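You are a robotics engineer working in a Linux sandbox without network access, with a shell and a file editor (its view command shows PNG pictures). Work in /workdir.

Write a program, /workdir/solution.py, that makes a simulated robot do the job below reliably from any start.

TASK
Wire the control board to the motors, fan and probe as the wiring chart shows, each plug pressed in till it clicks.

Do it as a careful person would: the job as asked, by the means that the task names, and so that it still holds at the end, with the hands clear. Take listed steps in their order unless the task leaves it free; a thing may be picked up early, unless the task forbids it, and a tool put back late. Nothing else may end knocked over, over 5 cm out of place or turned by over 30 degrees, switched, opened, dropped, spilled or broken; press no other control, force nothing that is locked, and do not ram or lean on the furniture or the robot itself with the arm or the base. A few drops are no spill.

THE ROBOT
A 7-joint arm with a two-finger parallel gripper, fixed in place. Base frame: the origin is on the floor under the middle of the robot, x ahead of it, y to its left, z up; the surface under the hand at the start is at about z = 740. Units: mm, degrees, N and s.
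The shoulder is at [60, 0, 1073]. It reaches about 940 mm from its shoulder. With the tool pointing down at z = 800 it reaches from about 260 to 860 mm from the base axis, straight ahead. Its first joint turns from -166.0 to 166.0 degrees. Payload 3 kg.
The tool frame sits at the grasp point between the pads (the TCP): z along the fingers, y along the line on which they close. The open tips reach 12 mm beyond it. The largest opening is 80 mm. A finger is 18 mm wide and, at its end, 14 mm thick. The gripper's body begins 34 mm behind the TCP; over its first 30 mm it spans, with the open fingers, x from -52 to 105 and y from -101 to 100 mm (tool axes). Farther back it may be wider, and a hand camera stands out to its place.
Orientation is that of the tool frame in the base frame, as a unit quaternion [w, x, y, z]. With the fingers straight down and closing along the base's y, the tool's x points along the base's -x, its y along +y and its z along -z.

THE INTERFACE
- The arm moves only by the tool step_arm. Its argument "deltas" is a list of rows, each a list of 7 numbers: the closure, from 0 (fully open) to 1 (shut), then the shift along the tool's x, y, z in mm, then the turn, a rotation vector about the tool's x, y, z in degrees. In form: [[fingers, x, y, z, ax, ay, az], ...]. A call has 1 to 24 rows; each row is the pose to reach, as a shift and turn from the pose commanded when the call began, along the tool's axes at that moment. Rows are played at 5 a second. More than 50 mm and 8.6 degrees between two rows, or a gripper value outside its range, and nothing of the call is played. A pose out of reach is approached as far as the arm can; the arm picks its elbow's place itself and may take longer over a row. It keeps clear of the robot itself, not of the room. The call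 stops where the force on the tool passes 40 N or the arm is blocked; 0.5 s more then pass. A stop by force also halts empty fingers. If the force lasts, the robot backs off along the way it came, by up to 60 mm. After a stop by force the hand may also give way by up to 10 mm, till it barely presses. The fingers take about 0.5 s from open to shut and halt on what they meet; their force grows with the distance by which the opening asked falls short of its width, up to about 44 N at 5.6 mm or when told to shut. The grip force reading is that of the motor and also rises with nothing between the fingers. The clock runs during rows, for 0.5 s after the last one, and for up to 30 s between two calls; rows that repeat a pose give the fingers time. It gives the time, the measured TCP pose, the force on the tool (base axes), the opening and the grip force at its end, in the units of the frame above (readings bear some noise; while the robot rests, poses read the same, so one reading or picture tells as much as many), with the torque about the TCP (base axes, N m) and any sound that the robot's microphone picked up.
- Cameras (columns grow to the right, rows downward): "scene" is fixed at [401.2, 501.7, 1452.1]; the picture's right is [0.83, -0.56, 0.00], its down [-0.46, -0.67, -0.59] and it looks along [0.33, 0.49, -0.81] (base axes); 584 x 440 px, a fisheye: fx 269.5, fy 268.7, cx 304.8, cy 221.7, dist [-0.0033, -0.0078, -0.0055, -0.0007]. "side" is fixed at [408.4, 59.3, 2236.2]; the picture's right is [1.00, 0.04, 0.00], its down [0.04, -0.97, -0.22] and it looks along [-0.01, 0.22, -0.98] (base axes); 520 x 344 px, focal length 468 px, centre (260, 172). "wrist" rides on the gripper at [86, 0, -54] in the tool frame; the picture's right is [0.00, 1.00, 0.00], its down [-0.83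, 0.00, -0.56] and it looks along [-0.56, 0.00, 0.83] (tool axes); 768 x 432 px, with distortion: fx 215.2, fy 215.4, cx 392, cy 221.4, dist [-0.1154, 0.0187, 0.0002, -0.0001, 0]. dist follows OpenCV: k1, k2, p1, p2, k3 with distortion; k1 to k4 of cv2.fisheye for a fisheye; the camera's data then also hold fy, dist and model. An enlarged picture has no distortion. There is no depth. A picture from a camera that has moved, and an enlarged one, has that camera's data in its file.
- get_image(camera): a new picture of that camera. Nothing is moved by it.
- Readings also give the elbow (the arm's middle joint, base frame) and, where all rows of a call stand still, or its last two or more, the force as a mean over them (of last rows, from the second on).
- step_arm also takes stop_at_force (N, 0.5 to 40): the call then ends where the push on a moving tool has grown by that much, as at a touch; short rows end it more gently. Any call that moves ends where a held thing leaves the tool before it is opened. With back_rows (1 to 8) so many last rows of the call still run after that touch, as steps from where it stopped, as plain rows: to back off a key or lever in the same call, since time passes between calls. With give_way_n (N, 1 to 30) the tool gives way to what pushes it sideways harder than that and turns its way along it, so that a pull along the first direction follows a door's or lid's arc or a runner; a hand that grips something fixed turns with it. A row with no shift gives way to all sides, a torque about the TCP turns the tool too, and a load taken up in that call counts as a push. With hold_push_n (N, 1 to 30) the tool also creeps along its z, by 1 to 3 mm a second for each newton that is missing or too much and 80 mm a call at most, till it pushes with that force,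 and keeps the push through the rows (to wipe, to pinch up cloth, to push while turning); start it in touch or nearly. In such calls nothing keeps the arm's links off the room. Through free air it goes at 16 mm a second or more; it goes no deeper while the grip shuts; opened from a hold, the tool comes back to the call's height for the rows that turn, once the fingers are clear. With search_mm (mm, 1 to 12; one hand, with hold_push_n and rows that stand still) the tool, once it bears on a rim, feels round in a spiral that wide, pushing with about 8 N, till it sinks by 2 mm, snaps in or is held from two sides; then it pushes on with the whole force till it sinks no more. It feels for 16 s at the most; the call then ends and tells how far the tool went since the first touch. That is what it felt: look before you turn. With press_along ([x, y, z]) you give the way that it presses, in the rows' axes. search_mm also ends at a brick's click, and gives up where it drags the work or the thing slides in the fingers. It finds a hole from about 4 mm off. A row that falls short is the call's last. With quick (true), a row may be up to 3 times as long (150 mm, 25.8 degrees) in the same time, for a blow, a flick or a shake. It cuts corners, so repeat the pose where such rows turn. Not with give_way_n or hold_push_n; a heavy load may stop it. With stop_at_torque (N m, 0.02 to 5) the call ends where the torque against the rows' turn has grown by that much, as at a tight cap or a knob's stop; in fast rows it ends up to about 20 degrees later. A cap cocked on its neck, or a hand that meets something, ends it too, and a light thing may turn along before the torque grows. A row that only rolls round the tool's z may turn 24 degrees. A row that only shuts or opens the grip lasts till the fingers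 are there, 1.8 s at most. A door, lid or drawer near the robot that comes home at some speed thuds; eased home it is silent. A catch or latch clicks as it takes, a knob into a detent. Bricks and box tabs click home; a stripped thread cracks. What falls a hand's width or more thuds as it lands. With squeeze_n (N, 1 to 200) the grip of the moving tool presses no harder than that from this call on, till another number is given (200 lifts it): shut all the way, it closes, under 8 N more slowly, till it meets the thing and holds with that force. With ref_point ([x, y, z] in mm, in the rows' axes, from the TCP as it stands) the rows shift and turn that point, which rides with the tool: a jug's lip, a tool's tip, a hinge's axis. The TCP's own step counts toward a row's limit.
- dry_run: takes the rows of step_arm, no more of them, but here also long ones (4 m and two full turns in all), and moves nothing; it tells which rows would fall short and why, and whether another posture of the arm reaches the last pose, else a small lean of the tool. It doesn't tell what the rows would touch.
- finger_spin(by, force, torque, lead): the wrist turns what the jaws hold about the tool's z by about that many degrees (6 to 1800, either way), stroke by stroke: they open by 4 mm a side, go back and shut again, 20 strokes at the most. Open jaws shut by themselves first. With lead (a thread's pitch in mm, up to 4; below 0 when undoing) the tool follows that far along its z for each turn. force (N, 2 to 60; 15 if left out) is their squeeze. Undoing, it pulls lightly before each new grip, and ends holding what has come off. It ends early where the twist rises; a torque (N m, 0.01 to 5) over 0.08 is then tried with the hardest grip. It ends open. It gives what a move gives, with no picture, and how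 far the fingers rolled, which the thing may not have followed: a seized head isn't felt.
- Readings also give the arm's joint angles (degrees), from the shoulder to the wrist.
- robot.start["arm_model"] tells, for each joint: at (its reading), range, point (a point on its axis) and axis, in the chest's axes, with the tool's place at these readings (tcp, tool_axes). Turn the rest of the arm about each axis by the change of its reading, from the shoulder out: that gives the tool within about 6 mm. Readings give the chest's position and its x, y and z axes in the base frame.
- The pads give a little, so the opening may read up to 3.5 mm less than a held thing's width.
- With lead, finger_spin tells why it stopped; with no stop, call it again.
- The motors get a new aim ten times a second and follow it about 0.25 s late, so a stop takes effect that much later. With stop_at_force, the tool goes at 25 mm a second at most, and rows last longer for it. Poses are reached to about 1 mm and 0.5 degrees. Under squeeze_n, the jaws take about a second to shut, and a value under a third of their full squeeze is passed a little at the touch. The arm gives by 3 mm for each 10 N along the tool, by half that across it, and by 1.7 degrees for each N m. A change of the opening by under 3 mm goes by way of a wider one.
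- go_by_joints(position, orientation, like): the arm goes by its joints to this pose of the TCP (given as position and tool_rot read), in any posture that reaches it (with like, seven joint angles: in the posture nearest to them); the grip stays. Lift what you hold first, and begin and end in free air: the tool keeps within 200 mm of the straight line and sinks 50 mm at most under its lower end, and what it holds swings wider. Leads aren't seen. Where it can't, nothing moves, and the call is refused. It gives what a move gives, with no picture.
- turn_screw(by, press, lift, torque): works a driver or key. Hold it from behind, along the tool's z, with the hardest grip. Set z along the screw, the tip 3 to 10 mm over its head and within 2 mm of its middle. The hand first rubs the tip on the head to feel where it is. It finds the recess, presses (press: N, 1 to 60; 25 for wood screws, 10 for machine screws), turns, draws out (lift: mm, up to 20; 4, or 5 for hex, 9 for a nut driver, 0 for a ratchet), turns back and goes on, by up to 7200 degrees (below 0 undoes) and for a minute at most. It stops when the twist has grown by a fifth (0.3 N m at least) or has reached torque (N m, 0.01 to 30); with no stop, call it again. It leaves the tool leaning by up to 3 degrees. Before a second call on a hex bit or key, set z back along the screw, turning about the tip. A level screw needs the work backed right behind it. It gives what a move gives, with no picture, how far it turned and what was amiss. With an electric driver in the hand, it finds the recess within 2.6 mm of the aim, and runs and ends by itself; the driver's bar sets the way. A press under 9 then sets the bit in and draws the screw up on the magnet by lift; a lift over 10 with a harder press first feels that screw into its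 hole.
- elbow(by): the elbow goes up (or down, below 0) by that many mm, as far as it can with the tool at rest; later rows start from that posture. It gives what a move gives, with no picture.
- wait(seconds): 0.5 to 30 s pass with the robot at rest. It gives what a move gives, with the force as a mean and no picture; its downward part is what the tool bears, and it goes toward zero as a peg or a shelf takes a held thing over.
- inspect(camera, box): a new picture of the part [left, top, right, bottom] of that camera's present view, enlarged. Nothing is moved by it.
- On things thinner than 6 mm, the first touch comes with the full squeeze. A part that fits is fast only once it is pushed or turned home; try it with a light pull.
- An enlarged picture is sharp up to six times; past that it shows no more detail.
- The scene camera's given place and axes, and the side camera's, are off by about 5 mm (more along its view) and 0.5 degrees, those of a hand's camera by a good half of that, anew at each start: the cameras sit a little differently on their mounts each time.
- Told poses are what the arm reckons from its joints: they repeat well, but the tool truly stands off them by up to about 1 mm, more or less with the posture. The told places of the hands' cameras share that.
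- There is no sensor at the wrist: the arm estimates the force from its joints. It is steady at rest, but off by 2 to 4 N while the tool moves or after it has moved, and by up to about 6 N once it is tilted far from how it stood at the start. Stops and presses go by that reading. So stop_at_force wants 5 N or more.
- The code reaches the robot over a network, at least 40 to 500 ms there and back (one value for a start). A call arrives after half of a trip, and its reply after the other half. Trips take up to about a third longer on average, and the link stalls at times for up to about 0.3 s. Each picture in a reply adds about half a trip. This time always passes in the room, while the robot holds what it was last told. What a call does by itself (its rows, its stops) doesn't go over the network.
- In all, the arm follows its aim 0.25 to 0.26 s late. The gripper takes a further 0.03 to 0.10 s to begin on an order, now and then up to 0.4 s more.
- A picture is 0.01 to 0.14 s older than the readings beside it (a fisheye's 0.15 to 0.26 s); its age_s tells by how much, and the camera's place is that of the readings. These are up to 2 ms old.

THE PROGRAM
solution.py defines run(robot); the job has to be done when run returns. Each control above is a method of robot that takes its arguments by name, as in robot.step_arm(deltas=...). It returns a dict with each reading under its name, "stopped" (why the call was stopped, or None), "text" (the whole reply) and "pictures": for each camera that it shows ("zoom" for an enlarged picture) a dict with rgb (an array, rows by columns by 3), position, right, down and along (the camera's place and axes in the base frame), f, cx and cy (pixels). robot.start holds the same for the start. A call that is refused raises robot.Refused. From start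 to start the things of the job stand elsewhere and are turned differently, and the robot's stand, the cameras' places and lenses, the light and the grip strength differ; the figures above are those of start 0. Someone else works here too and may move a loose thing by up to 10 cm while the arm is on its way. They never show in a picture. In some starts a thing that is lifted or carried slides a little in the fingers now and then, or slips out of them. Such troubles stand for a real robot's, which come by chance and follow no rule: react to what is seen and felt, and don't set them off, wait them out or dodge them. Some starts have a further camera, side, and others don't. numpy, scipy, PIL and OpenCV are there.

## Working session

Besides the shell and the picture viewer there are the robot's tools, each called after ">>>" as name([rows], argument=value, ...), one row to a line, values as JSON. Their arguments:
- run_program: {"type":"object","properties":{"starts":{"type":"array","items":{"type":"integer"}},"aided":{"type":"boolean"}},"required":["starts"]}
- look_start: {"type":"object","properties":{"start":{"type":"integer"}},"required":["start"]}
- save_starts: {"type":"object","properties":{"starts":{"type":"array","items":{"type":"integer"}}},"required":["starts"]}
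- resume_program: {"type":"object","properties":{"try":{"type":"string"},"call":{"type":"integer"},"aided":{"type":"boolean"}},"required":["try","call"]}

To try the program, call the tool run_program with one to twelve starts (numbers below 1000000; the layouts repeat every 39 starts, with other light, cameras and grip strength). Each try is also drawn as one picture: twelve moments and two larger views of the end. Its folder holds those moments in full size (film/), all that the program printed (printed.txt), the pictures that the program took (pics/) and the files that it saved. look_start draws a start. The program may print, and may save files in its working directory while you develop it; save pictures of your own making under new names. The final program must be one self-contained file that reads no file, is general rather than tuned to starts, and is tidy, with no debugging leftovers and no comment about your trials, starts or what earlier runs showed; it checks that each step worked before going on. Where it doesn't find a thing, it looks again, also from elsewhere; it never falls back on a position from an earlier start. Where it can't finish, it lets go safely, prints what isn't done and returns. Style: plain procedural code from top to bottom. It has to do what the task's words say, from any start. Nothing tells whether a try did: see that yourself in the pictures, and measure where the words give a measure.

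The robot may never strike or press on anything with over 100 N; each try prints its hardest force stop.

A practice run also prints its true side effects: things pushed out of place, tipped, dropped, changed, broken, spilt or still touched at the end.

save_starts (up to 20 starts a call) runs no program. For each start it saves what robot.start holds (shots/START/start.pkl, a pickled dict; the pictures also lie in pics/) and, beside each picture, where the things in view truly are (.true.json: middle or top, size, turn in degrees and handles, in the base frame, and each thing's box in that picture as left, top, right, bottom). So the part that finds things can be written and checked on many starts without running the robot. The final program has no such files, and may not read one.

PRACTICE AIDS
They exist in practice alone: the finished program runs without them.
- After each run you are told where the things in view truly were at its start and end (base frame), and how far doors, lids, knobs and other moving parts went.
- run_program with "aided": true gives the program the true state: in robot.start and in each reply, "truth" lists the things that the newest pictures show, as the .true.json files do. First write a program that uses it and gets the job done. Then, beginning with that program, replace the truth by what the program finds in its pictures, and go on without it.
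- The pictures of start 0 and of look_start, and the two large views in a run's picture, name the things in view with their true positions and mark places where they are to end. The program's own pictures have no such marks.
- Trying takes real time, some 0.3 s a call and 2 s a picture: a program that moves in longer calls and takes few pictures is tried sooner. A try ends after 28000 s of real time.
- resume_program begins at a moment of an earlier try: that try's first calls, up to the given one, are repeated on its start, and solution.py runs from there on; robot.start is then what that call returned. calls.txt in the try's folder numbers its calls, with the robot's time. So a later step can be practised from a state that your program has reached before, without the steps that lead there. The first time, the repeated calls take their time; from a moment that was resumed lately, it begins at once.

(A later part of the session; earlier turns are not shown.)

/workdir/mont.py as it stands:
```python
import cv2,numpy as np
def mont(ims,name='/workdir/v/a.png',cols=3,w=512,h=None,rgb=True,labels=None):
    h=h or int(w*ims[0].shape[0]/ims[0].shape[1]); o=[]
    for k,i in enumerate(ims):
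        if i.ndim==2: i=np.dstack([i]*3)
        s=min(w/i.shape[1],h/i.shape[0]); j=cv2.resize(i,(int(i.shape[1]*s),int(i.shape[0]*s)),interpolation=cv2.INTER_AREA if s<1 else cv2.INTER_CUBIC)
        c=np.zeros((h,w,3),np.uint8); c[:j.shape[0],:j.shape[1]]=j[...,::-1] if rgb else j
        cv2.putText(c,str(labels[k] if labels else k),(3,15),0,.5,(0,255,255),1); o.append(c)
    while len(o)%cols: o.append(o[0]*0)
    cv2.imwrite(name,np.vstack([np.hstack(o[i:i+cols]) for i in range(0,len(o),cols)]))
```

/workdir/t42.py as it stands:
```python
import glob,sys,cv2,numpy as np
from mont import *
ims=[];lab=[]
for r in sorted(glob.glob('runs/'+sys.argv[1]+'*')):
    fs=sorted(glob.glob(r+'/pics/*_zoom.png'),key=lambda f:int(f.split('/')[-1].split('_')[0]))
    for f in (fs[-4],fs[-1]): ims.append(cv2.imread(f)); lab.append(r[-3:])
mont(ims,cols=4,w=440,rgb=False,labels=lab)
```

View /workdir/v/a.png

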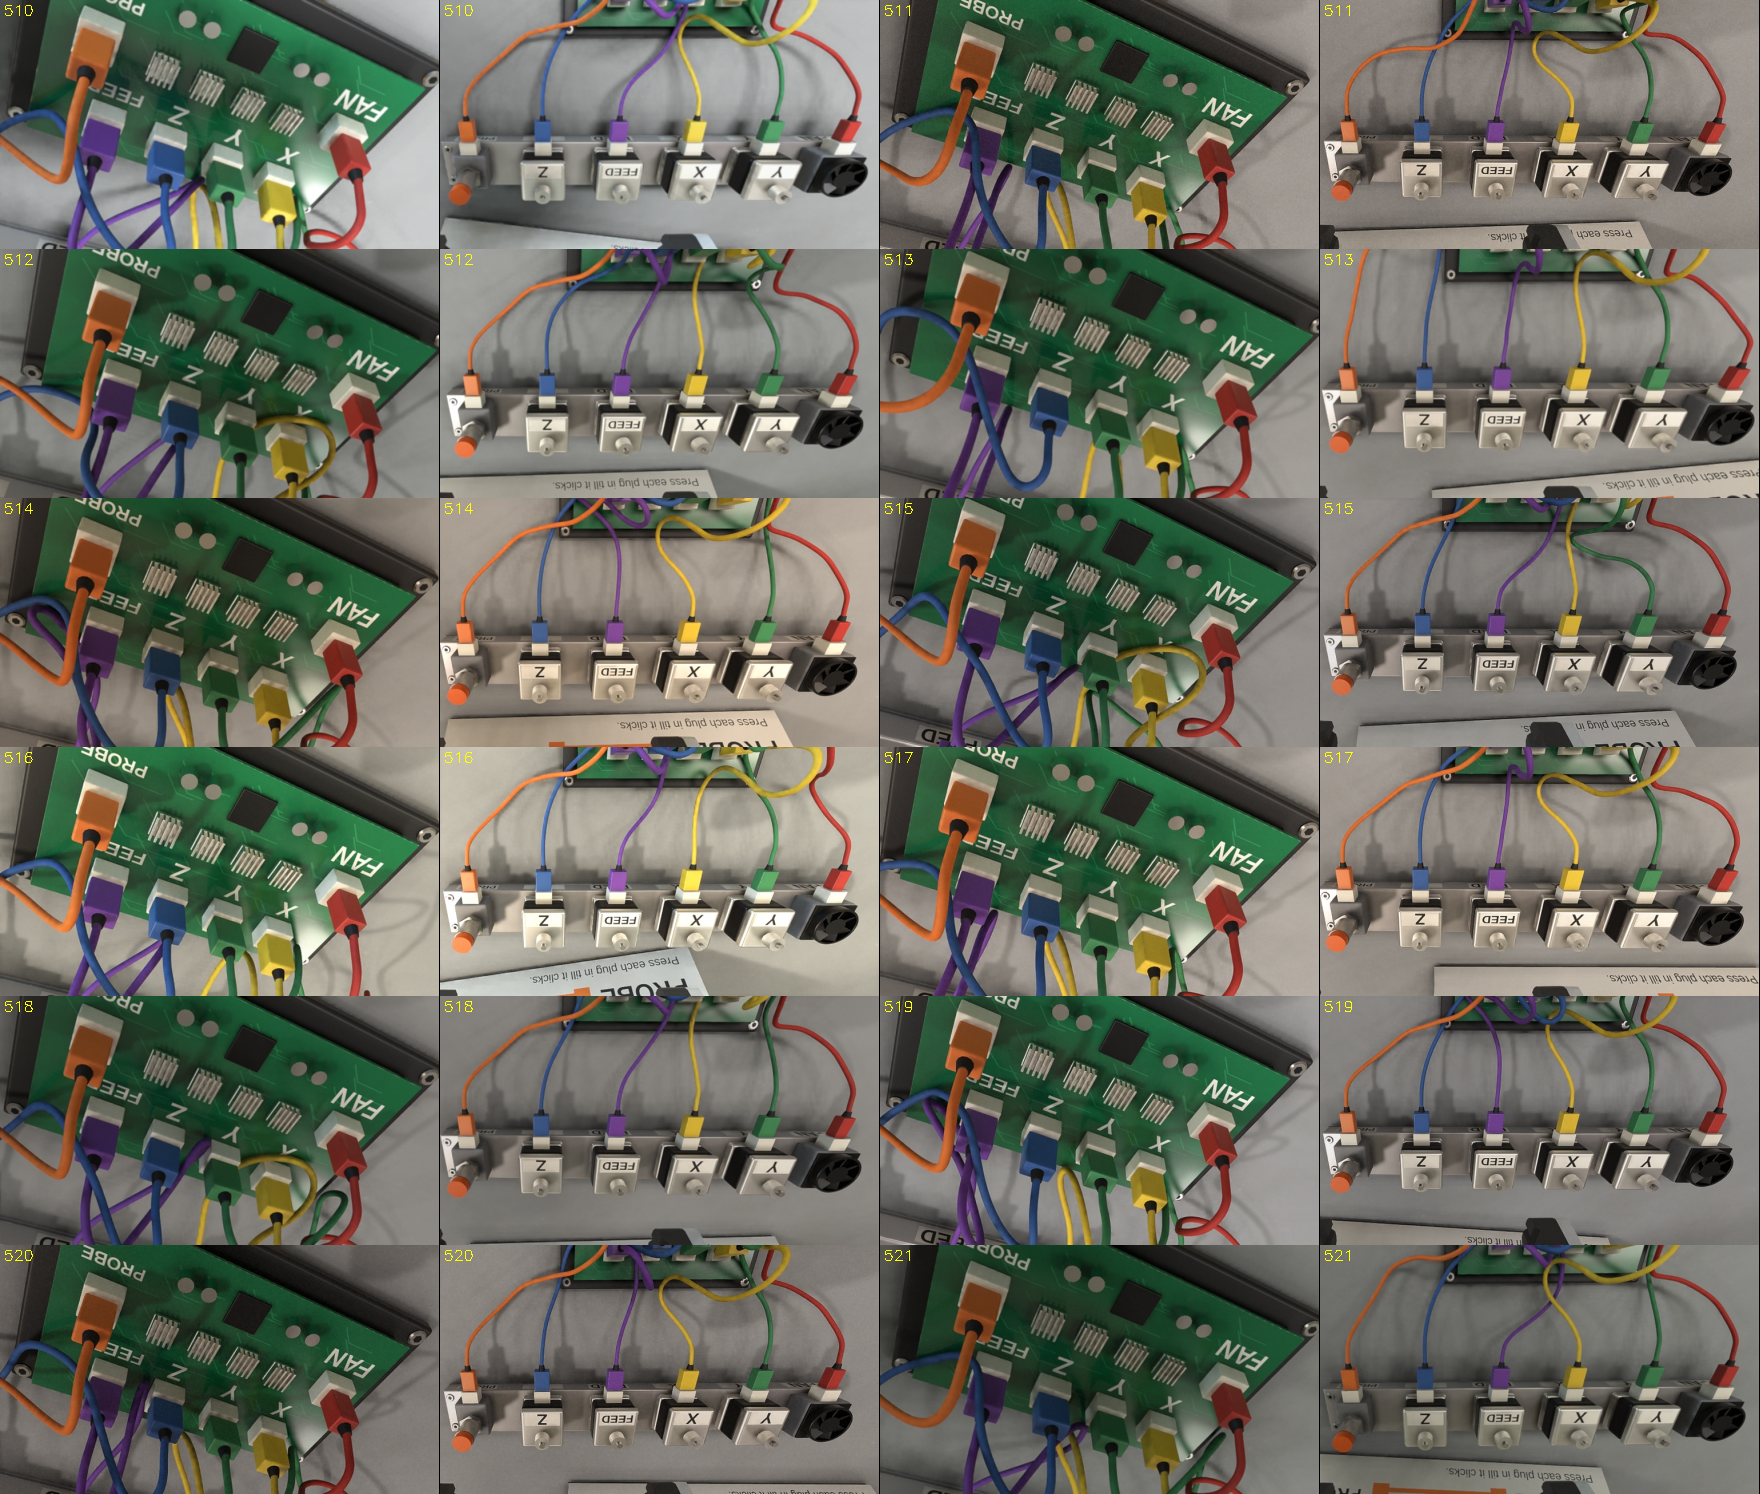

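>>> run_program(starts=[522,523,524,525,526,527,528,529,530,531,532,533])

```text
start 522: the program ran to its end; ended at 651 s after 411 calls; force stops 0; side effects: none; picture: runs/067_start522/film.png
truly, at the start (base frame, mm): yellow lead middle [559.0, 116.0, 742.0]; yellow plug middle [453.0, 204.0, 745.0], turned 50.0 degrees; yellow plug middle [665.0, 27.0, 745.0], turned -130.0 degrees; green lead middle [123.0, 542.0, 742.0]; green plug middle [17.0, 631.0, 745.0], turned 52.0 degrees; green plug middle [229.0, 454.0, 748.0], turned -130.0 degrees; blue lead middle [191.0, 536.0, 742.0]; blue plug middle [135.0, 662.0, 745.0], turned 25.0 degrees; blue plug middle [253.0, 411.0, 745.0], turned -155.0 degrees; purple lead middle [621.0, 187.0, 744.0]; purple plug middle [511.0, 271.0, 745.0], turned 54.0 degrees; purple plug middle [731.0, 103.0, 745.0], turned -126.0 degrees; red lead middle [648.0, 162.0, 742.0]; red plug middle [516.0, 198.0, 745.0], turned 66.0 degrees; red plug middle [783.0, 132.0, 745.0], turned -106.0 degrees; orange lead middle [315.0, 685.0, 742.0]
truly, at the end (base frame, mm): yellow lead middle [427.0, 450.0, 796.0]; yellow plug middle [487.0, 510.0, 776.0], turned -45.0 degrees; yellow plug middle [400.0, 435.0, 775.0], turned 135.0 degrees; green lead middle [404.0, 462.0, 791.0]; green plug middle [437.0, 561.0, 776.0], turned -45.0 degrees; green plug middle [420.0, 413.0, 776.0], turned 135.0 degrees; blue lead middle [497.0, 363.0, 776.0]; blue plug middle [441.0, 392.0, 775.0], turned 135.0 degrees; blue plug middle [590.0, 408.0, 776.0], turned -45.0 degrees; purple lead middle [466.0, 411.0, 787.0]; purple plug middle [538.0, 459.0, 776.0], turned -45.0 degrees; purple plug middle [464.0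, 372.0, 775.0], turned 135.0 degrees; red lead middle [371.0, 499.0, 784.0]; red plug middle [386.0, 612.0, 776.0], turned -45.0 degrees; red plug middle [363.0, 416.0, 775.0], turned 135.0 degrees; orange lead middle [524.0, 343.0, 780.0]
All twelve plugs clicked home.

start 523: the program ran to its end; ended at 612 s after 406 calls; force stops 0; side effects: none; picture: runs/067_start523/film.png
truly, at the start (base frame, mm): yellow lead middle [591.0, 188.0, 742.0]; yellow plug middle [466.0, 248.0, 745.0], turned 65.0 degrees; yellow plug middle [717.0, 129.0, 745.0], turned -115.0 degrees; green lead middle [88.0, 569.0, 742.0]; green plug middle [-13.0, 664.0, 745.0], turned 48.0 degrees; green plug middle [192.0, 478.0, 745.0], turned -132.0 degrees; blue lead middle [217.0, 691.0, 743.0]; blue plug middle [172.0, 822.0, 745.0], turned 23.0 degrees; blue plug middle [261.0, 560.0, 745.0], turned -163.0 degrees; purple lead middle [486.0, 215.0, 742.0]; purple plug middle [361.0, 274.0, 745.0], turned 65.0 degrees; purple plug middle [612.0, 158.0, 745.0], turned -115.0 degrees; red lead middle [646.0, 363.0, 742.0]; red plug middle [519.0, 418.0, 745.0], turned 66.0 degrees; red plug middle [772.0, 305.0, 745.0], turned -114.0 degrees; orange lead middle [311.0, 605.0, 742.0]
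truly, at the end (base frame, mm): yellow lead middle [391.0, 490.0, 797.0]; yellow plug middle [452.0, 545.0, 776.0], turned -45.0 degrees; yellow plug middle [365.0, 472.0, 775.0], turned 136.0 degrees; green lead middle [368.0, 498.0, 788.0]; green plug middle [385.0, 449.0, 776.0], turned 135.0 degrees; green plug middle [401.0, 596.0, 776.0], turned -45.0 degrees; blue lead middle [452.0, 414.0, 782.0]; blue plug middle [406.0, 428.0, 776.0], turned 135.0 degrees; blue plug middle [554.0, 443.0, 776.0], turned -45.0 degrees; purple lead middle [431.0, 445.0, 787.0]; purple plug middle [503.0, 495.0, 776.0], turned -45.0 degrees; purple plug middle [429.0, 407.0, 775.0], turned 135.0 degrees; red lead middle [333.0, 533.0, 784.0]; red plug middle [327.0, 452.0, 775.0], turned 135.0 degrees; red plug middle [350.0, 647.0, 776.0], turned -45.0 degrees; orange lead middle [488.0, 380.0, 781.0]
All twelve plugs clicked home.

start 524: the program ran to its end; ended at 673 s after 411 calls; force stops 0; side effects: none; picture: runs/067_start524/film.png
truly, at the start (base frame, mm): yellow lead middle [508.0, 263.0, 742.0]; yellow plug middle [397.0, 345.0, 745.0], turned 54.0 degrees; yellow plug middle [620.0, 181.0, 745.0], turned -126.0 degrees; green lead middle [221.0, 715.0, 742.0]; green plug middle [107.0, 794.0, 745.0], turned 56.0 degrees; green plug middle [338.0, 640.0, 745.0], turned -124.0 degrees; blue lead middle [225.0, 644.0, 742.0]; blue plug middle [103.0, 711.0, 745.0], turned 62.0 degrees; blue plug middle [349.0, 582.0, 745.0], turned -118.0 degrees; purple lead middle [667.0, 284.0, 742.0]; purple plug middle [545.0, 349.0, 745.0], turned 62.0 degrees; purple plug middle [790.0, 220.0, 745.0], turned -118.0 degrees; red lead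 middle [630.0, 201.0, 743.0]; red plug middle [503.0, 256.0, 748.0], turned 66.0 degrees; red plug middle [753.0, 139.0, 745.0], turned -116.0 degrees; orange lead middle [273.0, 730.0, 742.0]
truly, at the end (base frame, mm): yellow lead middle [427.0, 521.0, 798.0]; yellow plug middle [488.0, 581.0, 776.0], turned -45.0 degrees; yellow plug middle [400.0, 506.0, 775.0], turned 135.0 degrees; green lead middle [396.0, 538.0, 783.0]; green plug middle [436.0, 632.0, 776.0], turned -45.0 degrees; green plug middle [420.0, 484.0, 775.0], turned 135.0 degrees; blue lead middle [490.0, 447.0, 787.0]; blue plug middle [589.0, 479.0, 776.0], turned -45.0 degrees; blue plug middle [441.0, 463.0, 776.0], turned 135.0 degrees; purple lead middle [467.0, 479.0, 789.0]; purple plug middle [464.0, 443.0, 775.0], turned 134.0 degrees; purple plug middle [539.0, 530.0, 776.0], turned -45.0 degrees; red lead middle [373.0, 569.0, 783.0]; red plug middle [386.0, 683.0, 776.0], turned -45.0 degrees; red plug middle [363.0, 487.0, 775.0], turned 135.0 degrees; orange lead middle [525.0, 415.0, 779.0]
All twelve plugs clicked home.

start 525: the program ran to its end; ended at 617 s after 411 calls; force stops 0; side effects: none; picture: runs/067_start525/film.png
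truly, at the start (base frame, mm): yellow lead middle [729.0, 81.0, 742.0]; yellow plug middle [685.0, 213.0, 745.0], turned 18.0 degrees; yellow plug middle [773.0, -50.0, 745.0], turned -162.0 degrees; green lead middle [251.0, 517.0, 742.0]; green plug middle [143.0, 603.0, 745.0], turned 53.0 degrees; green plug middle [363.0, 435.0, 745.0], turned -127.0 degrees; blue lead middle [345.0, 565.0, 742.0]; blue plug middle [253.0, 669.0, 745.0], turned 43.0 degrees; blue plug middle [440.0, 465.0, 745.0], turned -137.0 degrees; purple lead middle [777.0, 195.0, 743.0]; purple plug middle [706.0, 314.0, 745.0], turned 34.0 degrees; purple plug middle [841.0, 72.0, 745.0], turned -151.0 degrees; red lead middle [767.0, 198.0, 742.0]; red plug middle [651.0, 271.0, 745.0], turned 53.0 degrees; red plug middle [875.0, 113.0, 745.0], turned -136.0 degrees; orange lead middle [475.0, 578.0, 742.0]
truly, at the end (base frame, mm): yellow lead middle [538.0, 409.0, 794.0]; yellow plug middle [593.0, 475.0, 776.0], turned -45.0 degrees; yellow plug middle [506.0, 400.0, 775.0], turned 135.0 degrees; green lead middle [510.0, 427.0, 789.0]; green plug middle [527.0, 378.0, 775.0], turned 135.0 degrees; green plug middle [543.0, 526.0, 776.0], turned -45.0 degrees; blue lead middle [598.0, 338.0, 790.0]; blue plug middle [696.0, 373.0, 776.0], turned -45.0 degrees; blue plug middle [548.0, 356.0, 775.0], turned 135.0 degrees; purple lead middle [588.0, 362.0, 797.0]; purple plug middle [570.0, 336.0, 775.0], turned 135.0 degrees; purple plug middle [645.0, 424.0, 776.0], turned -45.0 degrees; red lead middle [477.0, 461.0, 783.0]; red plug middle [469.0, 381.0, 775.0], turned 135.0 degrees; red plug middle [492.0, 577.0, 776.0], turned -45.0 degrees; orange lead middle [632.0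, 306.0, 780.0]
All twelve plugs clicked home.

start 526: the program ran to its end; ended at 899 s after 590 calls; force stops 1, the hardest at 40 N; side effects: none; picture: runs/067_start526/film.png
truly, at the start (base frame, mm): yellow lead middle [520.0, 121.0, 742.0]; yellow plug middle [426.0, 222.0, 745.0], turned 43.0 degrees; yellow plug middle [615.0, 20.0, 745.0], turned -137.0 degrees; green lead middle [147.0, 657.0, 742.0]; green plug middle [38.0, 742.0, 745.0], turned 53.0 degrees; green plug middle [259.0, 575.0, 745.0], turned -127.0 degrees; blue lead middle [109.0, 543.0, 742.0]; blue plug middle [-6.0, 620.0, 745.0], turned 57.0 degrees; blue plug middle [227.0, 471.0, 745.0], turned -123.0 degrees; purple lead middle [587.0, 165.0, 742.0]; purple plug middle [475.0, 247.0, 745.0], turned 54.0 degrees; purple plug middle [699.0, 83.0, 745.0], turned -126.0 degrees; red lead middle [586.0, 306.0, 742.0]; red plug middle [534.0, 434.0, 745.0], turned 21.0 degrees; red plug middle [635.0, 176.0, 745.0], turned -159.0 degrees; orange lead middle [349.0, 626.0, 742.0]
truly, at the end (base frame, mm): yellow lead middle [391.0, 501.0, 806.0]; yellow plug middle [452.0, 545.0, 776.0], turned -45.0 degrees; yellow plug middle [364.0, 471.0, 775.0], turned 136.0 degrees; green lead middle [373.0, 500.0, 791.0]; green plug middle [385.0, 449.0, 775.0], turned 135.0 degrees; green plug middle [401.0, 597.0, 776.0], turned -45.0 degrees; blue lead middle [455.0, 409.0, 784.0]; blue plug middle [406.0, 428.0, 775.0], turned 135.0 degrees; blue plug middle [554.0, 444.0, 776.0], turned -45.0 degrees; purple lead middle [446.0, 425.0, 785.0]; purple plug middle [503.0, 495.0, 776.0], turned -45.0 degrees; purple plug middle [428.0, 407.0, 775.0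], turned 135.0 degrees; red lead middle [337.0, 531.0, 781.0]; red plug middle [327.0, 452.0, 775.0], turned 135.0 degrees; red plug middle [350.0, 647.0, 776.0], turned -45.0 degrees; orange lead middle [488.0, 378.0, 781.0]
Setback: the hand was stopped on its way
Setback: the plug did not click
All twelve plugs clicked home.

start 527: the program ran to its end; ended at 718 s after 411 calls; force stops 0; side effects: none; picture: runs/067_start527/film.png
truly, at the start (base frame, mm): yellow lead middle [429.0, -204.0, 742.0]; yellow plug middle [417.0, -66.0, 745.0], turned 5.0 degrees; yellow plug middle [442.0, -342.0, 745.0], turned -175.0 degrees; green lead middle [452.0, 410.0, 743.0]; green plug middle [470.0, 546.0, 745.0], turned 0.0 degrees; green plug middle [422.0, 274.0, 745.0], turned 164.0 degrees; blue lead middle [443.0, 366.0, 742.0]; blue plug middle [401.0, 496.0, 745.0], turned 11.0 degrees; blue plug middle [506.0, 243.0, 745.0], turned -156.0 degrees; purple lead middle [582.0, -134.0, 742.0]; purple plug middle [632.0, -5.0, 745.0], turned -22.0 degrees; purple plug middle [533.0, -264.0, 745.0], turned 159.0 degrees; red lead middle [627.0, -204.0, 742.0]; red plug middle [632.0, -66.0, 745.0], turned -10.0 degrees; red plug middle [632.0, -342.0, 745.0], turned -176.0 degrees; orange lead middle [560.0, 387.0, 742.0]
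truly, at the end (base frame, mm): yellow lead middle [576.0, 110.0, 791.0]; yellow plug middle [541.0, 125.0, 775.0], turned 90.0 degrees; yellow plug middle [655.0, 116.0, 776.0], turned -90.0 degrees; green lead middle [562.0, 141.0, 789.0]; green plug middle [539.0, 95.0, 775.0], turned 90.0 degrees; green plug middle [655.0, 188.0, 776.0], turned -90.0 degrees; blue lead middle [564.0, 23.0, 782.0]; blue plug middle [541.0, 65.0, 775.0], turned 89.0 degrees; blue plug middle [655.0, -28.0, 776.0], turned -90.0 degrees; purple lead middle [571.0, 50.0, 792.0]; purple plug middle [541.0, 35.0, 775.0], turned 90.0 degrees; purple plug middle [655.0, 44.0, 776.0], turned -90.0 degrees; red lead middle [565.0, 187.0, 782.0]; red plug middle [501.0, 138.0, 775.0], turned 90.0 degrees; red plug middle [655.0, 260.0, 776.0], turned -90.0 degrees; orange lead middle [564.0, -27.0, 780.0]
All twelve plugs clicked home.

start 528: the program ran to its end; ended at 651 s after 403 calls; force stops 0; side effects: none; picture: runs/067_start528/film.png
truly, at the start (base frame, mm): yellow lead middle [617.0, 220.0, 742.0]; yellow plug middle [520.0, 320.0, 745.0], turned 44.0 degrees; yellow plug middle [715.0, 123.0, 745.0], turned -135.0 degrees; green lead middle [120.0, 546.0, 742.0]; green plug middle [17.0, 640.0, 745.0], turned 49.0 degrees; green plug middle [225.0, 457.0, 745.0], turned -131.0 degrees; blue lead middle [253.0, 602.0, 742.0]; blue plug middle [140.0, 682.0, 745.0], turned 56.0 degrees; blue plug middle [369.0, 526.0, 745.0], turned -124.0 degrees; purple lead middle [681.0, 230.0, 742.0]; purple plug middle [561.0, 297.0, 745.0], turned 56.0 degrees; purple plug middle [807.0, 173.0, 745.0], turned -116.0 degrees; red lead middle [717.0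, 219.0, 743.0]; red plug middle [627.0, 324.0, 745.0], turned 44.0 degrees; red plug middle [801.0, 109.0, 745.0], turned -139.0 degrees; orange lead middle [312.0, 581.0, 742.0]
truly, at the end (base frame, mm): yellow lead middle [435.0, 448.0, 794.0]; yellow plug middle [400.0, 435.0, 775.0], turned 135.0 degrees; yellow plug middle [488.0, 510.0, 776.0], turned -45.0 degrees; green lead middle [404.0, 461.0, 791.0]; green plug middle [420.0, 413.0, 776.0], turned 135.0 degrees; green plug middle [437.0, 561.0, 776.0], turned -45.0 degrees; blue lead middle [490.0, 375.0, 785.0]; blue plug middle [589.0, 408.0, 776.0], turned -45.0 degrees; blue plug middle [441.0, 392.0, 776.0], turned 135.0 degrees; purple lead middle [486.0, 384.0, 780.0]; purple plug middle [464.0, 372.0, 775.0], turned 134.0 degrees; purple plug middle [538.0, 459.0, 776.0], turned -45.0 degrees; red lead middle [372.0, 496.0, 782.0]; red plug middle [363.0, 416.0, 775.0], turned 135.0 degrees; red plug middle [386.0, 612.0, 776.0], turned -45.0 degrees; orange lead middle [524.0, 344.0, 780.0]
All twelve plugs clicked home.

start 529: the program ran to its end; ended at 713 s after 421 calls; force stops 0; side effects: none; picture: runs/067_start529/film.png
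truly, at the start (base frame, mm): yellow lead middle [502.0, 110.0, 742.0]; yellow plug middle [412.0, 216.0, 745.0], turned 40.0 degrees; yellow plug middle [592.0, 5.0, 745.0], turned -140.0 degrees; green lead middle [144.0, 558.0, 742.0]; green plug middle [100.0, 689.0, 745.0], turned 20.0 degrees; green plug middle [192.0, 428.0, 745.0], turned -160.0 degrees; blue lead middle [308.0, 487.0, 742.0]; blue plug middle [188.0, 557.0, 745.0], turned 61.0 degrees; blue plug middle [430.0, 423.0, 745.0], turned -119.0 degrees; purple lead middle [621.0, 173.0, 742.0]; purple plug middle [519.0, 266.0, 745.0], turned 48.0 degrees; purple plug middle [725.0, 81.0, 745.0], turned -132.0 degrees; red lead middle [653.0, 228.0, 742.0]; red plug middle [538.0, 306.0, 745.0], turned 55.0 degrees; red plug middle [765.0, 147.0, 745.0], turned -125.0 degrees; orange lead middle [280.0, 642.0, 742.0]
truly, at the end (base frame, mm): yellow lead middle [396.0, 403.0, 791.0]; yellow plug middle [365.0, 400.0, 775.0], turned 135.0 degrees; yellow plug middle [452.0, 475.0, 776.0], turned -45.0 degrees; green lead middle [388.0, 427.0, 788.0]; green plug middle [385.0, 378.0, 776.0], turned 135.0 degrees; green plug middle [401.0, 526.0, 776.0], turned -45.0 degrees; blue lead middle [457.0, 340.0, 787.0]; blue plug middle [554.0, 373.0, 776.0], turned -45.0 degrees; blue plug middle [407.0, 357.0, 775.0], turned 133.0 degrees; purple lead middle [430.0, 374.0, 787.0]; purple plug middle [428.0, 337.0, 775.0], turned 135.0 degrees; purple plug middle [503.0, 424.0, 776.0], turned -45.0 degrees; red lead middle [337.0, 461.0, 780.0]; red plug middle [327.0, 381.0, 775.0], turned 135.0 degrees; red plug middle [350.0, 577.0, 776.0], turned -45.0 degrees; orange lead middle [488.0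, 308.0, 780.0]
All twelve plugs clicked home.

start 530: the program ran to its end; ended at 754 s after 414 calls; force stops 0; side effects: none; picture: runs/067_start530/film.png
truly, at the start (base frame, mm): yellow lead middle [561.0, 75.0, 742.0]; yellow plug middle [468.0, 177.0, 745.0], turned 43.0 degrees; yellow plug middle [655.0, -27.0, 745.0], turned -137.0 degrees; green lead middle [134.0, 496.0, 742.0]; green plug middle [24.0, 581.0, 745.0], turned 53.0 degrees; green plug middle [246.0, 415.0, 745.0], turned -127.0 degrees; blue lead middle [248.0, 493.0, 742.0]; blue plug middle [203.0, 624.0, 745.0], turned 20.0 degrees; blue plug middle [298.0, 364.0, 745.0], turned -160.0 degrees; purple lead middle [601.0, 368.0, 742.0]; purple plug middle [487.0, 447.0, 745.0], turned 55.0 degrees; purple plug middle [715.0, 289.0, 745.0], turned -125.0 degrees; red lead middle [717.0, 252.0, 742.0]; red plug middle [588.0, 301.0, 745.0], turned 68.0 degrees; orange lead middle [244.0, 663.0, 742.0]; orange plug middle [150.0, 765.0, 745.0], turned 42.0 degrees
truly, at the end (base frame, mm): yellow lead middle [429.0, 447.0, 795.0]; yellow plug middle [487.0, 510.0, 776.0], turned -45.0 degrees; yellow plug middle [400.0, 435.0, 774.0], turned 135.0 degrees; green lead middle [425.0, 463.0, 799.0]; green plug middle [420.0, 413.0, 775.0], turned 135.0 degrees; green plug middle [437.0, 561.0, 776.0], turned -45.0 degrees; blue lead middle [492.0, 374.0, 787.0]; blue plug middle [589.0, 408.0, 776.0], turned -45.0 degrees; blue plug middle [442.0, 392.0, 775.0], turned 135.0 degrees; purple lead middle [475.0, 401.0, 789.0]; purple plug middle [464.0, 372.0, 775.0], turned 133.0 degrees; purple plug middle [539.0, 459.0, 776.0], turned -45.0 degrees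; red lead middle [372.0, 496.0, 779.0]; red plug middle [363.0, 416.0, 775.0], turned 135.0 degrees; red plug middle [386.0, 612.0, 776.0], turned -45.0 degrees; orange lead middle [524.0, 343.0, 778.0]
All twelve plugs clicked home.

start 531: the program ran to its end; ended at 616 s after 406 calls; force stops 0; side effects: none; picture: runs/067_start531/film.png
truly, at the start (base frame, mm): yellow lead middle [592.0, 97.0, 743.0]; yellow plug middle [463.0, 144.0, 745.0], turned 75.0 degrees; yellow plug middle [718.0, 39.0, 745.0], turned -116.0 degrees; green lead middle [171.0, 520.0, 742.0]; green plug middle [43.0, 575.0, 745.0], turned 68.0 degrees; green plug middle [300.0, 470.0, 745.0], turned -112.0 degrees; blue lead middle [120.0, 496.0, 742.0]; blue plug middle [-3.0, 561.0, 745.0], turned 63.0 degrees; blue plug middle [244.0, 436.0, 745.0], turned -117.0 degrees; purple lead middle [557.0, 99.0, 742.0]; purple plug middle [492.0, 221.0, 745.0], turned 31.0 degrees; purple plug middle [625.0, -22.0, 745.0], turned -151.0 degrees; red lead middle [650.0, 210.0, 742.0]; red plug middle [533.0, 285.0, 745.0], turned 57.0 degrees; red plug middle [764.0, 133.0, 745.0], turned -123.0 degrees; orange lead middle [329.0, 543.0, 742.0]
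truly, at the end (base frame, mm): yellow lead middle [391.0, 418.0, 797.0]; yellow plug middle [452.0, 475.0, 776.0], turned -45.0 degrees; yellow plug middle [365.0, 400.0, 775.0], turned 135.0 degrees; green lead middle [368.0, 427.0, 788.0]; green plug middle [385.0, 378.0, 775.0], turned 135.0 degrees; green plug middle [401.0, 526.0, 776.0], turned -45.0 degrees; blue lead middle [454.0, 340.0, 784.0]; blue plug middle [406.0, 356.0, 775.0], turned 135.0 degrees; blue plug middle [554.0, 373.0, 776.0], turned -45.0 degrees; purple lead middle [437.0, 366.0, 793.0]; purple plug middle [428.0, 336.0, 775.0], turned 135.0 degrees; purple plug middle [503.0, 424.0, 776.0], turned -45.0 degrees; red lead middle [337.0, 461.0, 781.0]; red plug middle [327.0, 381.0, 775.0], turned 135.0 degrees; red plug middle [350.0, 577.0, 776.0], turned -45.0 degrees; orange lead middle [488.0, 308.0, 779.0]
All twelve plugs clicked home.

start 532: the program ran to its end; ended at 622 s after 408 calls; force stops 0; side effects: none; picture: runs/067_start532/film.png
truly, at the start (base frame, mm): yellow lead middle [527.0, 154.0, 742.0]; yellow plug middle [432.0, 255.0, 745.0], turned 44.0 degrees; yellow plug middle [621.0, 52.0, 745.0], turned -137.0 degrees; green lead middle [119.0, 620.0, 742.0]; green plug middle [27.0, 723.0, 745.0], turned 43.0 degrees; green plug middle [214.0, 520.0, 745.0], turned -137.0 degrees; blue lead middle [199.0, 642.0, 742.0]; blue plug middle [98.0, 737.0, 745.0], turned 48.0 degrees; blue plug middle [304.0, 551.0, 745.0], turned -132.0 degrees; purple lead middle [505.0, 222.0, 742.0]; purple plug middle [389.0, 298.0, 745.0], turned 58.0 degrees; purple plug middle [620.0, 146.0, 745.0], turned -123.0 degrees; red lead middle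 [689.0, 266.0, 742.0]; red plug middle [575.0, 345.0, 745.0], turned 54.0 degrees; red plug middle [800.0, 183.0, 745.0], turned -126.0 degrees; orange lead middle [293.0, 698.0, 742.0]
truly, at the end (base frame, mm): yellow lead middle [426.0, 522.0, 797.0]; yellow plug middle [487.0, 581.0, 776.0], turned -45.0 degrees; yellow plug middle [400.0, 506.0, 775.0], turned 135.0 degrees; green lead middle [403.0, 533.0, 789.0]; green plug middle [420.0, 484.0, 776.0], turned 135.0 degrees; green plug middle [436.0, 632.0, 776.0], turned -45.0 degrees; blue lead middle [487.0, 452.0, 782.0]; blue plug middle [441.0, 463.0, 777.0], turned 135.0 degrees; blue plug middle [589.0, 479.0, 776.0], turned -45.0 degrees; purple lead middle [479.0, 468.0, 797.0]; purple plug middle [464.0, 442.0, 775.0], turned 135.0 degrees; purple plug middle [538.0, 530.0, 776.0], turned -45.0 degrees; red lead middle [372.0, 567.0, 782.0]; red plug middle [363.0, 487.0, 775.0], turned 135.0 degrees; red plug middle [386.0, 683.0, 776.0], turned -45.0 degrees; orange lead middle [527.0, 409.0, 783.0]
All twelve plugs clicked home.

start 533: the program ran to its end; ended at 661 s after 409 calls; force stops 0; side effects: none; picture: runs/067_start533/film.png
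truly, at the start (base frame, mm): yellow lead middle [526.0, 180.0, 742.0]; yellow plug middle [417.0, 266.0, 745.0], turned 52.0 degrees; yellow plug middle [634.0, 94.0, 745.0], turned -128.0 degrees; green lead middle [206.0, 505.0, 744.0]; green plug middle [92.0, 584.0, 745.0], turned 56.0 degrees; green plug middle [324.0, 433.0, 745.0], turned -123.0 degrees; blue lead middle [278.0, 450.0, 742.0]; blue plug middle [205.0, 566.0, 745.0], turned 34.0 degrees; blue plug middle [365.0, 343.0, 745.0], turned -138.0 degrees; purple lead middle [738.0, 239.0, 742.0]; purple plug middle [639.0, 336.0, 745.0], turned 46.0 degrees; purple plug middle [838.0, 143.0, 745.0], turned -134.0 degrees; red lead middle [707.0, 214.0, 742.0]; red plug middle [609.0, 312.0, 745.0], turned 44.0 degrees; red plug middle [801.0, 113.0, 745.0], turned -136.0 degrees; orange lead middle [338.0, 666.0, 742.0]
truly, at the end (base frame, mm): yellow lead middle [505.0, 448.0, 794.0]; yellow plug middle [471.0, 436.0, 775.0], turned 135.0 degrees; yellow plug middle [558.0, 510.0, 776.0], turned -45.0 degrees; green lead middle [474.0, 462.0, 788.0]; green plug middle [491.0, 413.0, 776.0], turned 135.0 degrees; green plug middle [507.0, 561.0, 776.0], turned -45.0 degrees; blue lead middle [562.0, 372.0, 785.0]; blue plug middle [660.0, 408.0, 776.0], turned -45.0 degrees; blue plug middle [512.0, 392.0, 775.0], turned 135.0 degrees; purple lead middle [553.0, 390.0, 785.0]; purple plug middle [535.0, 372.0, 775.0], turned 135.0 degrees; purple plug middle [609.0, 459.0, 776.0], turned -45.0 degrees; red lead middle [444.0, 498.0, 781.0]; red plug middle [434.0, 417.0, 775.0], turned 135.0 degrees; red plug middle [456.0, 612.0, 776.0], turned -45.0 degrees; orange lead middle [596.0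, 343.0, 777.0]
All twelve plugs clicked home.
```

```bash
cd /workdir && python t42.py 067; ls runs/067_start526; grep -n -i "stop" runs/067_start526/calls.txt | grep -v stop_at_force | head; sed -n 1,12p runs/067_start526/calls.txt | cut -c1-200
```

```text
calls.txt
film
film.png
pics
printed.txt
solution.py
1 2.8 s go_by_joints
2 2.8 s inspect
3 8.1 s go_by_joints
4 8.1 s inspect
5 9.8 s go_by_joints
6 12.0 s go_by_joints
7 12.1 s inspect
8 14.4 s go_by_joints
9 14.4 s inspect
10 17.9 s go_by_joints
11 17.9 s inspect
12 22.2 s go_by_joints
```

View /workdir/v/a.png

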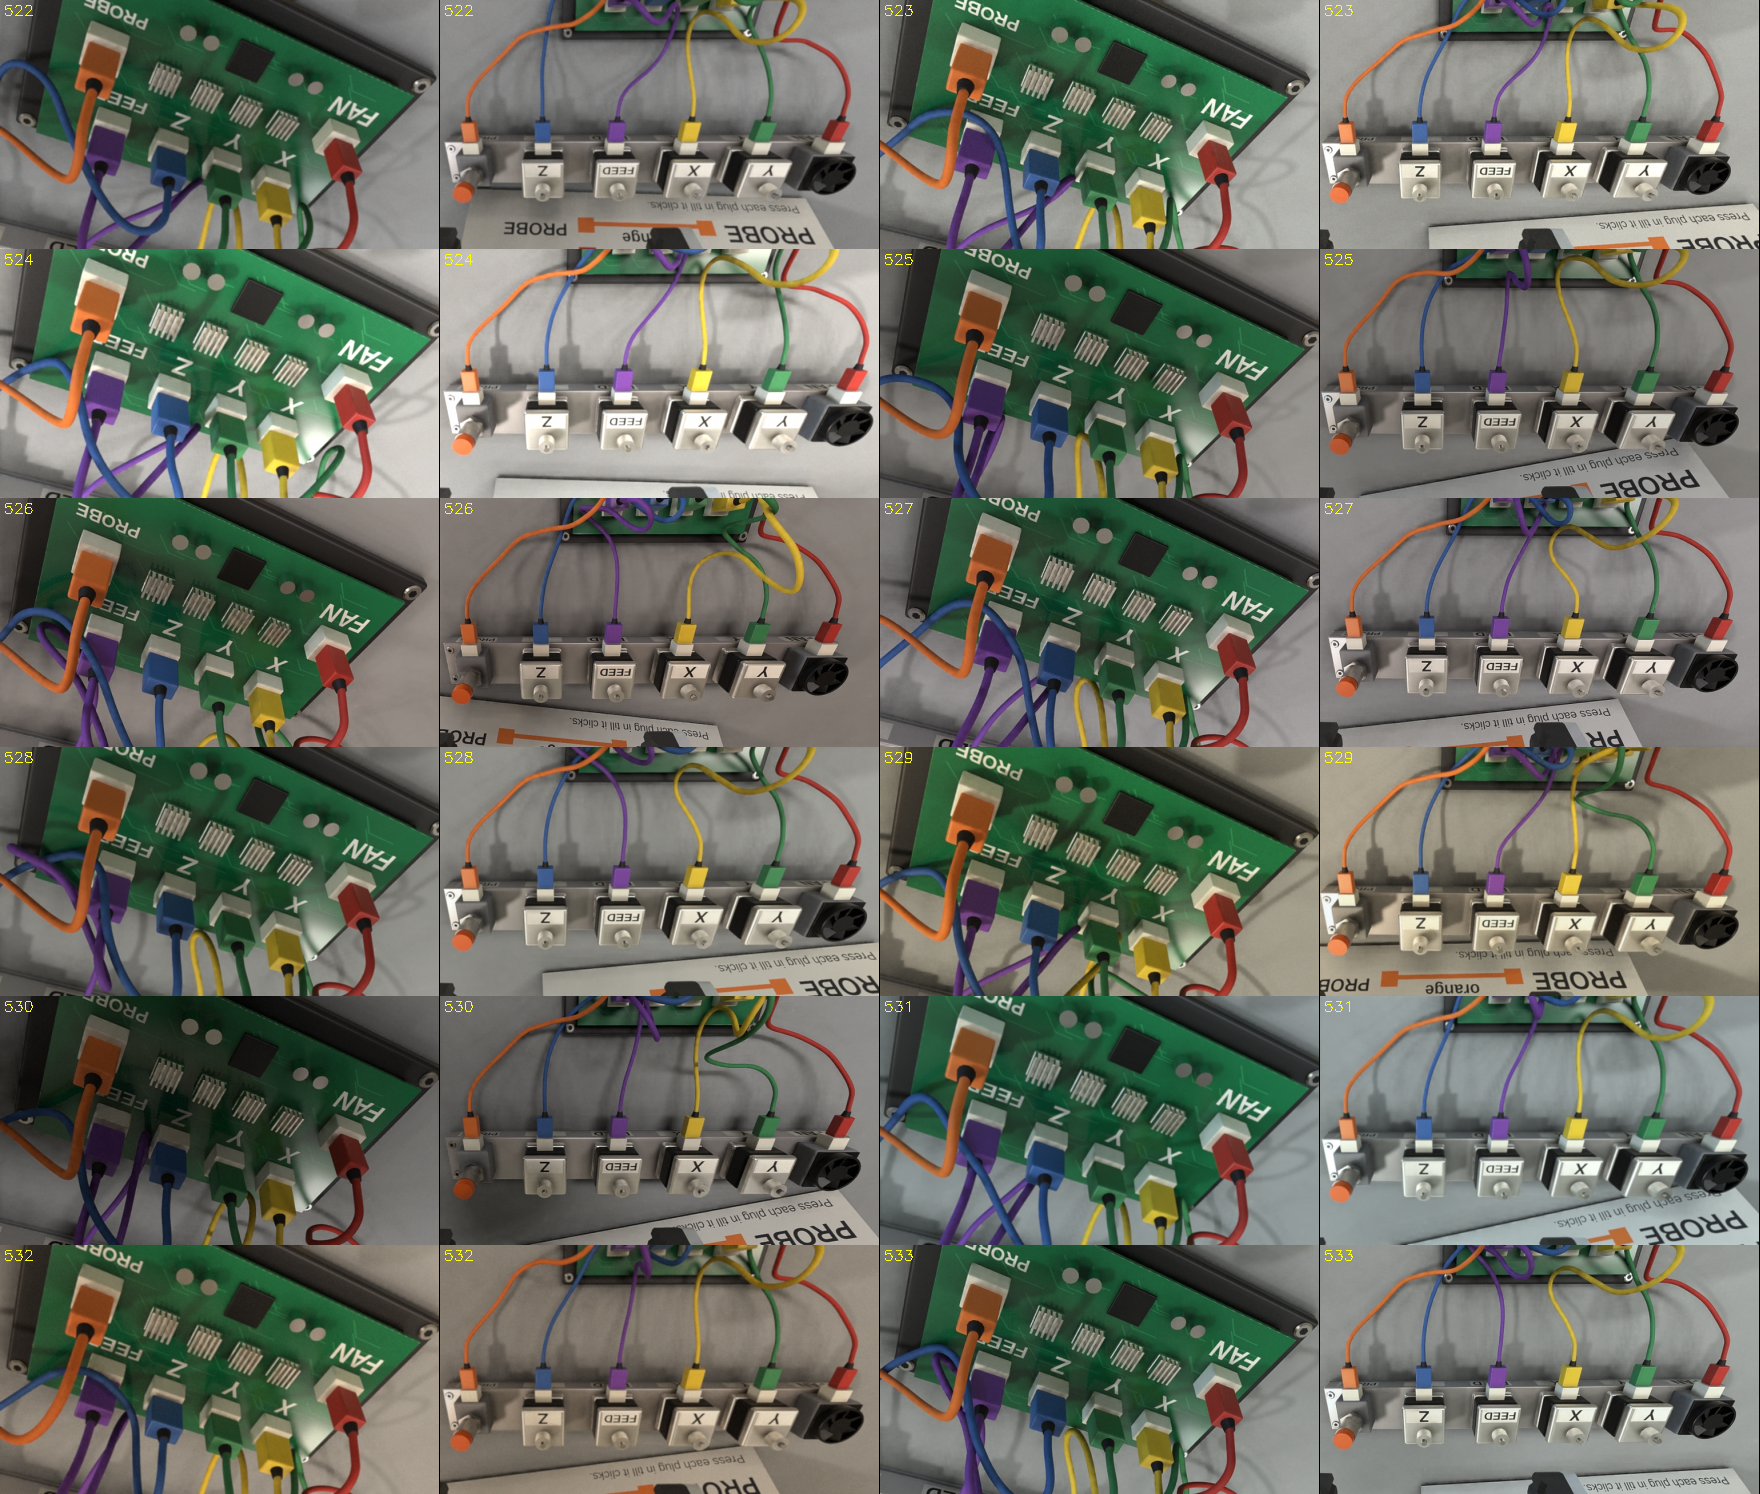

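>>> run_program(starts=[534,535,536])

```text
start 534: the program ran to its end; ended at 678 s after 406 calls; force stops 0; side effects: none; picture: runs/068_start534/film.png
truly, at the start (base frame, mm): yellow lead middle [529.0, 112.0, 742.0]; yellow plug middle [418.0, 195.0, 745.0], turned 53.0 degrees; yellow plug middle [640.0, 29.0, 745.0], turned -127.0 degrees; green lead middle [138.0, 555.0, 742.0]; green plug middle [39.0, 652.0, 745.0], turned 46.0 degrees; green plug middle [239.0, 461.0, 745.0], turned -134.0 degrees; blue lead middle [199.0, 617.0, 742.0]; blue plug middle [95.0, 708.0, 745.0], turned 50.0 degrees; blue plug middle [307.0, 530.0, 745.0], turned -130.0 degrees; purple lead middle [700.0, 249.0, 742.0]; purple plug middle [602.0, 347.0, 745.0], turned 45.0 degrees; purple plug middle [799.0, 152.0, 745.0], turned -135.0 degrees; red lead middle [516.0, 221.0, 742.0]; red plug middle [387.0, 273.0, 745.0], turned 67.0 degrees; red plug middle [642.0, 165.0, 745.0], turned -113.0 degrees; orange lead middle [350.0, 667.0, 742.0]
truly, at the end (base frame, mm): yellow lead middle [425.0, 453.0, 797.0]; yellow plug middle [487.0, 510.0, 776.0], turned -45.0 degrees; yellow plug middle [400.0, 436.0, 775.0], turned 135.0 degrees; green lead middle [403.0, 462.0, 789.0]; green plug middle [420.0, 413.0, 775.0], turned 135.0 degrees; green plug middle [437.0, 561.0, 776.0], turned -45.0 degrees; blue lead middle [493.0, 367.0, 779.0]; blue plug middle [441.0, 392.0, 775.0], turned 135.0 degrees; blue plug middle [589.0, 408.0, 776.0], turned -45.0 degrees; purple lead middle [468.0, 407.0, 791.0]; purple plug middle [464.0, 372.0, 775.0], turned 135.0 degrees; purple plug middle [539.0, 459.0, 776.0], turned -45.0 degrees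; red lead middle [371.0, 497.0, 782.0]; red plug middle [363.0, 416.0, 775.0], turned 135.0 degrees; red plug middle [386.0, 612.0, 776.0], turned -45.0 degrees; orange lead middle [524.0, 342.0, 780.0]
All twelve plugs clicked home.

start 535: the program ran to its end; ended at 734 s after 418 calls; force stops 0; side effects: none; picture: runs/068_start535/film.png
truly, at the start (base frame, mm): yellow lead middle [693.0, 149.0, 742.0]; yellow plug middle [593.0, 245.0, 745.0], turned 46.0 degrees; yellow plug middle [792.0, 52.0, 745.0], turned -134.0 degrees; green lead middle [238.0, 621.0, 743.0]; green plug middle [177.0, 745.0, 745.0], turned 28.0 degrees; green plug middle [303.0, 498.0, 745.0], turned -153.0 degrees; blue lead middle [263.0, 573.0, 743.0]; blue plug middle [134.0, 613.0, 745.0], turned 62.0 degrees; blue plug middle [399.0, 579.0, 745.0], turned -78.0 degrees; purple lead middle [570.0, 97.0, 742.0]; purple plug middle [495.0, 213.0, 745.0], turned 33.0 degrees; purple plug middle [646.0, -19.0, 745.0], turned -147.0 degrees; red lead middle [744.0, 289.0, 742.0]; red plug middle [617.0, 343.0, 745.0], turned 66.0 degrees; red plug middle [870.0, 231.0, 745.0], turned -114.0 degrees; orange lead middle [337.0, 623.0, 742.0]
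truly, at the end (base frame, mm): yellow lead middle [472.0, 413.0, 792.0]; yellow plug middle [436.0, 400.0, 775.0], turned 136.0 degrees; yellow plug middle [523.0, 475.0, 776.0], turned -45.0 degrees; green lead middle [437.0, 429.0, 790.0]; green plug middle [472.0, 526.0, 776.0], turned -45.0 degrees; green plug middle [456.0, 378.0, 776.0], turned 135.0 degrees; blue lead middle [528.0, 338.0, 787.0]; blue plug middle [625.0, 373.0, 776.0], turned -45.0 degrees; blue plug middle [477.0, 357.0, 775.0], turned 135.0 degrees; purple lead middle [517.0, 361.0, 797.0]; purple plug middle [499.0, 336.0, 775.0], turned 135.0 degrees; purple plug middle [574.0, 424.0, 776.0], turned -45.0 degrees; red lead middle [405.0, 461.0, 781.0]; red plug middle [398.0, 381.0, 775.0], turned 135.0 degrees; red plug middle [421.0, 577.0, 776.0], turned -45.0 degrees; orange lead middle [560.0, 310.0, 777.0]
All twelve plugs clicked home.

start 536: the program ran to its end; ended at 743 s after 414 calls; force stops 0; side effects: none; picture: runs/068_start536/film.png
truly, at the start (base frame, mm): yellow lead middle [645.0, 212.0, 742.0]; yellow plug middle [559.0, 321.0, 745.0], turned 40.0 degrees; yellow plug middle [731.0, 104.0, 745.0], turned -141.0 degrees; green lead middle [192.0, 707.0, 742.0]; green plug middle [109.0, 818.0, 745.0], turned 38.0 degrees; green plug middle [278.0, 599.0, 745.0], turned -142.0 degrees; blue lead middle [252.0, 673.0, 742.0]; blue plug middle [182.0, 793.0, 745.0], turned 31.0 degrees; blue plug middle [326.0, 556.0, 745.0], turned -149.0 degrees; purple lead middle [597.0, 275.0, 743.0]; purple plug middle [464.0, 308.0, 745.0], turned 72.0 degrees; purple plug middle [734.0, 270.0, 745.0], turned -84.0 degrees; red lead middle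 [728.0, 351.0, 742.0]; red plug middle [605.0, 415.0, 745.0], turned 62.0 degrees; red plug middle [849.0, 284.0, 745.0], turned -118.0 degrees; orange lead middle [399.0, 696.0, 742.0]
truly, at the end (base frame, mm): yellow lead middle [463.0, 556.0, 796.0]; yellow plug middle [523.0, 616.0, 776.0], turned -45.0 degrees; yellow plug middle [435.0, 542.0, 775.0], turned 135.0 degrees; green lead middle [438.0, 568.0, 789.0]; green plug middle [455.0, 519.0, 775.0], turned 135.0 degrees; green plug middle [472.0, 667.0, 776.0], turned -45.0 degrees; blue lead middle [525.0, 483.0, 784.0]; blue plug middle [477.0, 498.0, 775.0], turned 135.0 degrees; blue plug middle [625.0, 514.0, 776.0], turned -45.0 degrees; purple lead middle [503.0, 520.0, 786.0]; purple plug middle [574.0, 565.0, 776.0], turned -45.0 degrees; purple plug middle [500.0, 478.0, 775.0], turned 135.0 degrees; red lead middle [408.0, 602.0, 780.0]; red plug middle [398.0, 522.0, 775.0], turned 135.0 degrees; red plug middle [421.0, 718.0, 776.0], turned -45.0 degrees; orange lead middle [559.0, 451.0, 778.0]
All twelve plugs clicked home.
```

```bash
cd /workdir && cat > t60.py <<'E'
import glob,sys,cv2
from mont import *
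r=sys.argv[1]; a,b=int(sys.argv[2]),int(sys.argv[3])
fs=sorted(glob.glob('runs/'+r+'/pics/*_zoom.png'),key=lambda f:int(f.split('/')[-1].split('_')[0]))
print(len(fs))
fs=fs[a:b]
mont([cv2.imread(f) for f in fs],cols=8,w=235,rgb=False,labels=[f.split('/')[-1].split('_')[0] for f in fs])
E
python t60.py 067_start526 10 106
```

```text
133
```

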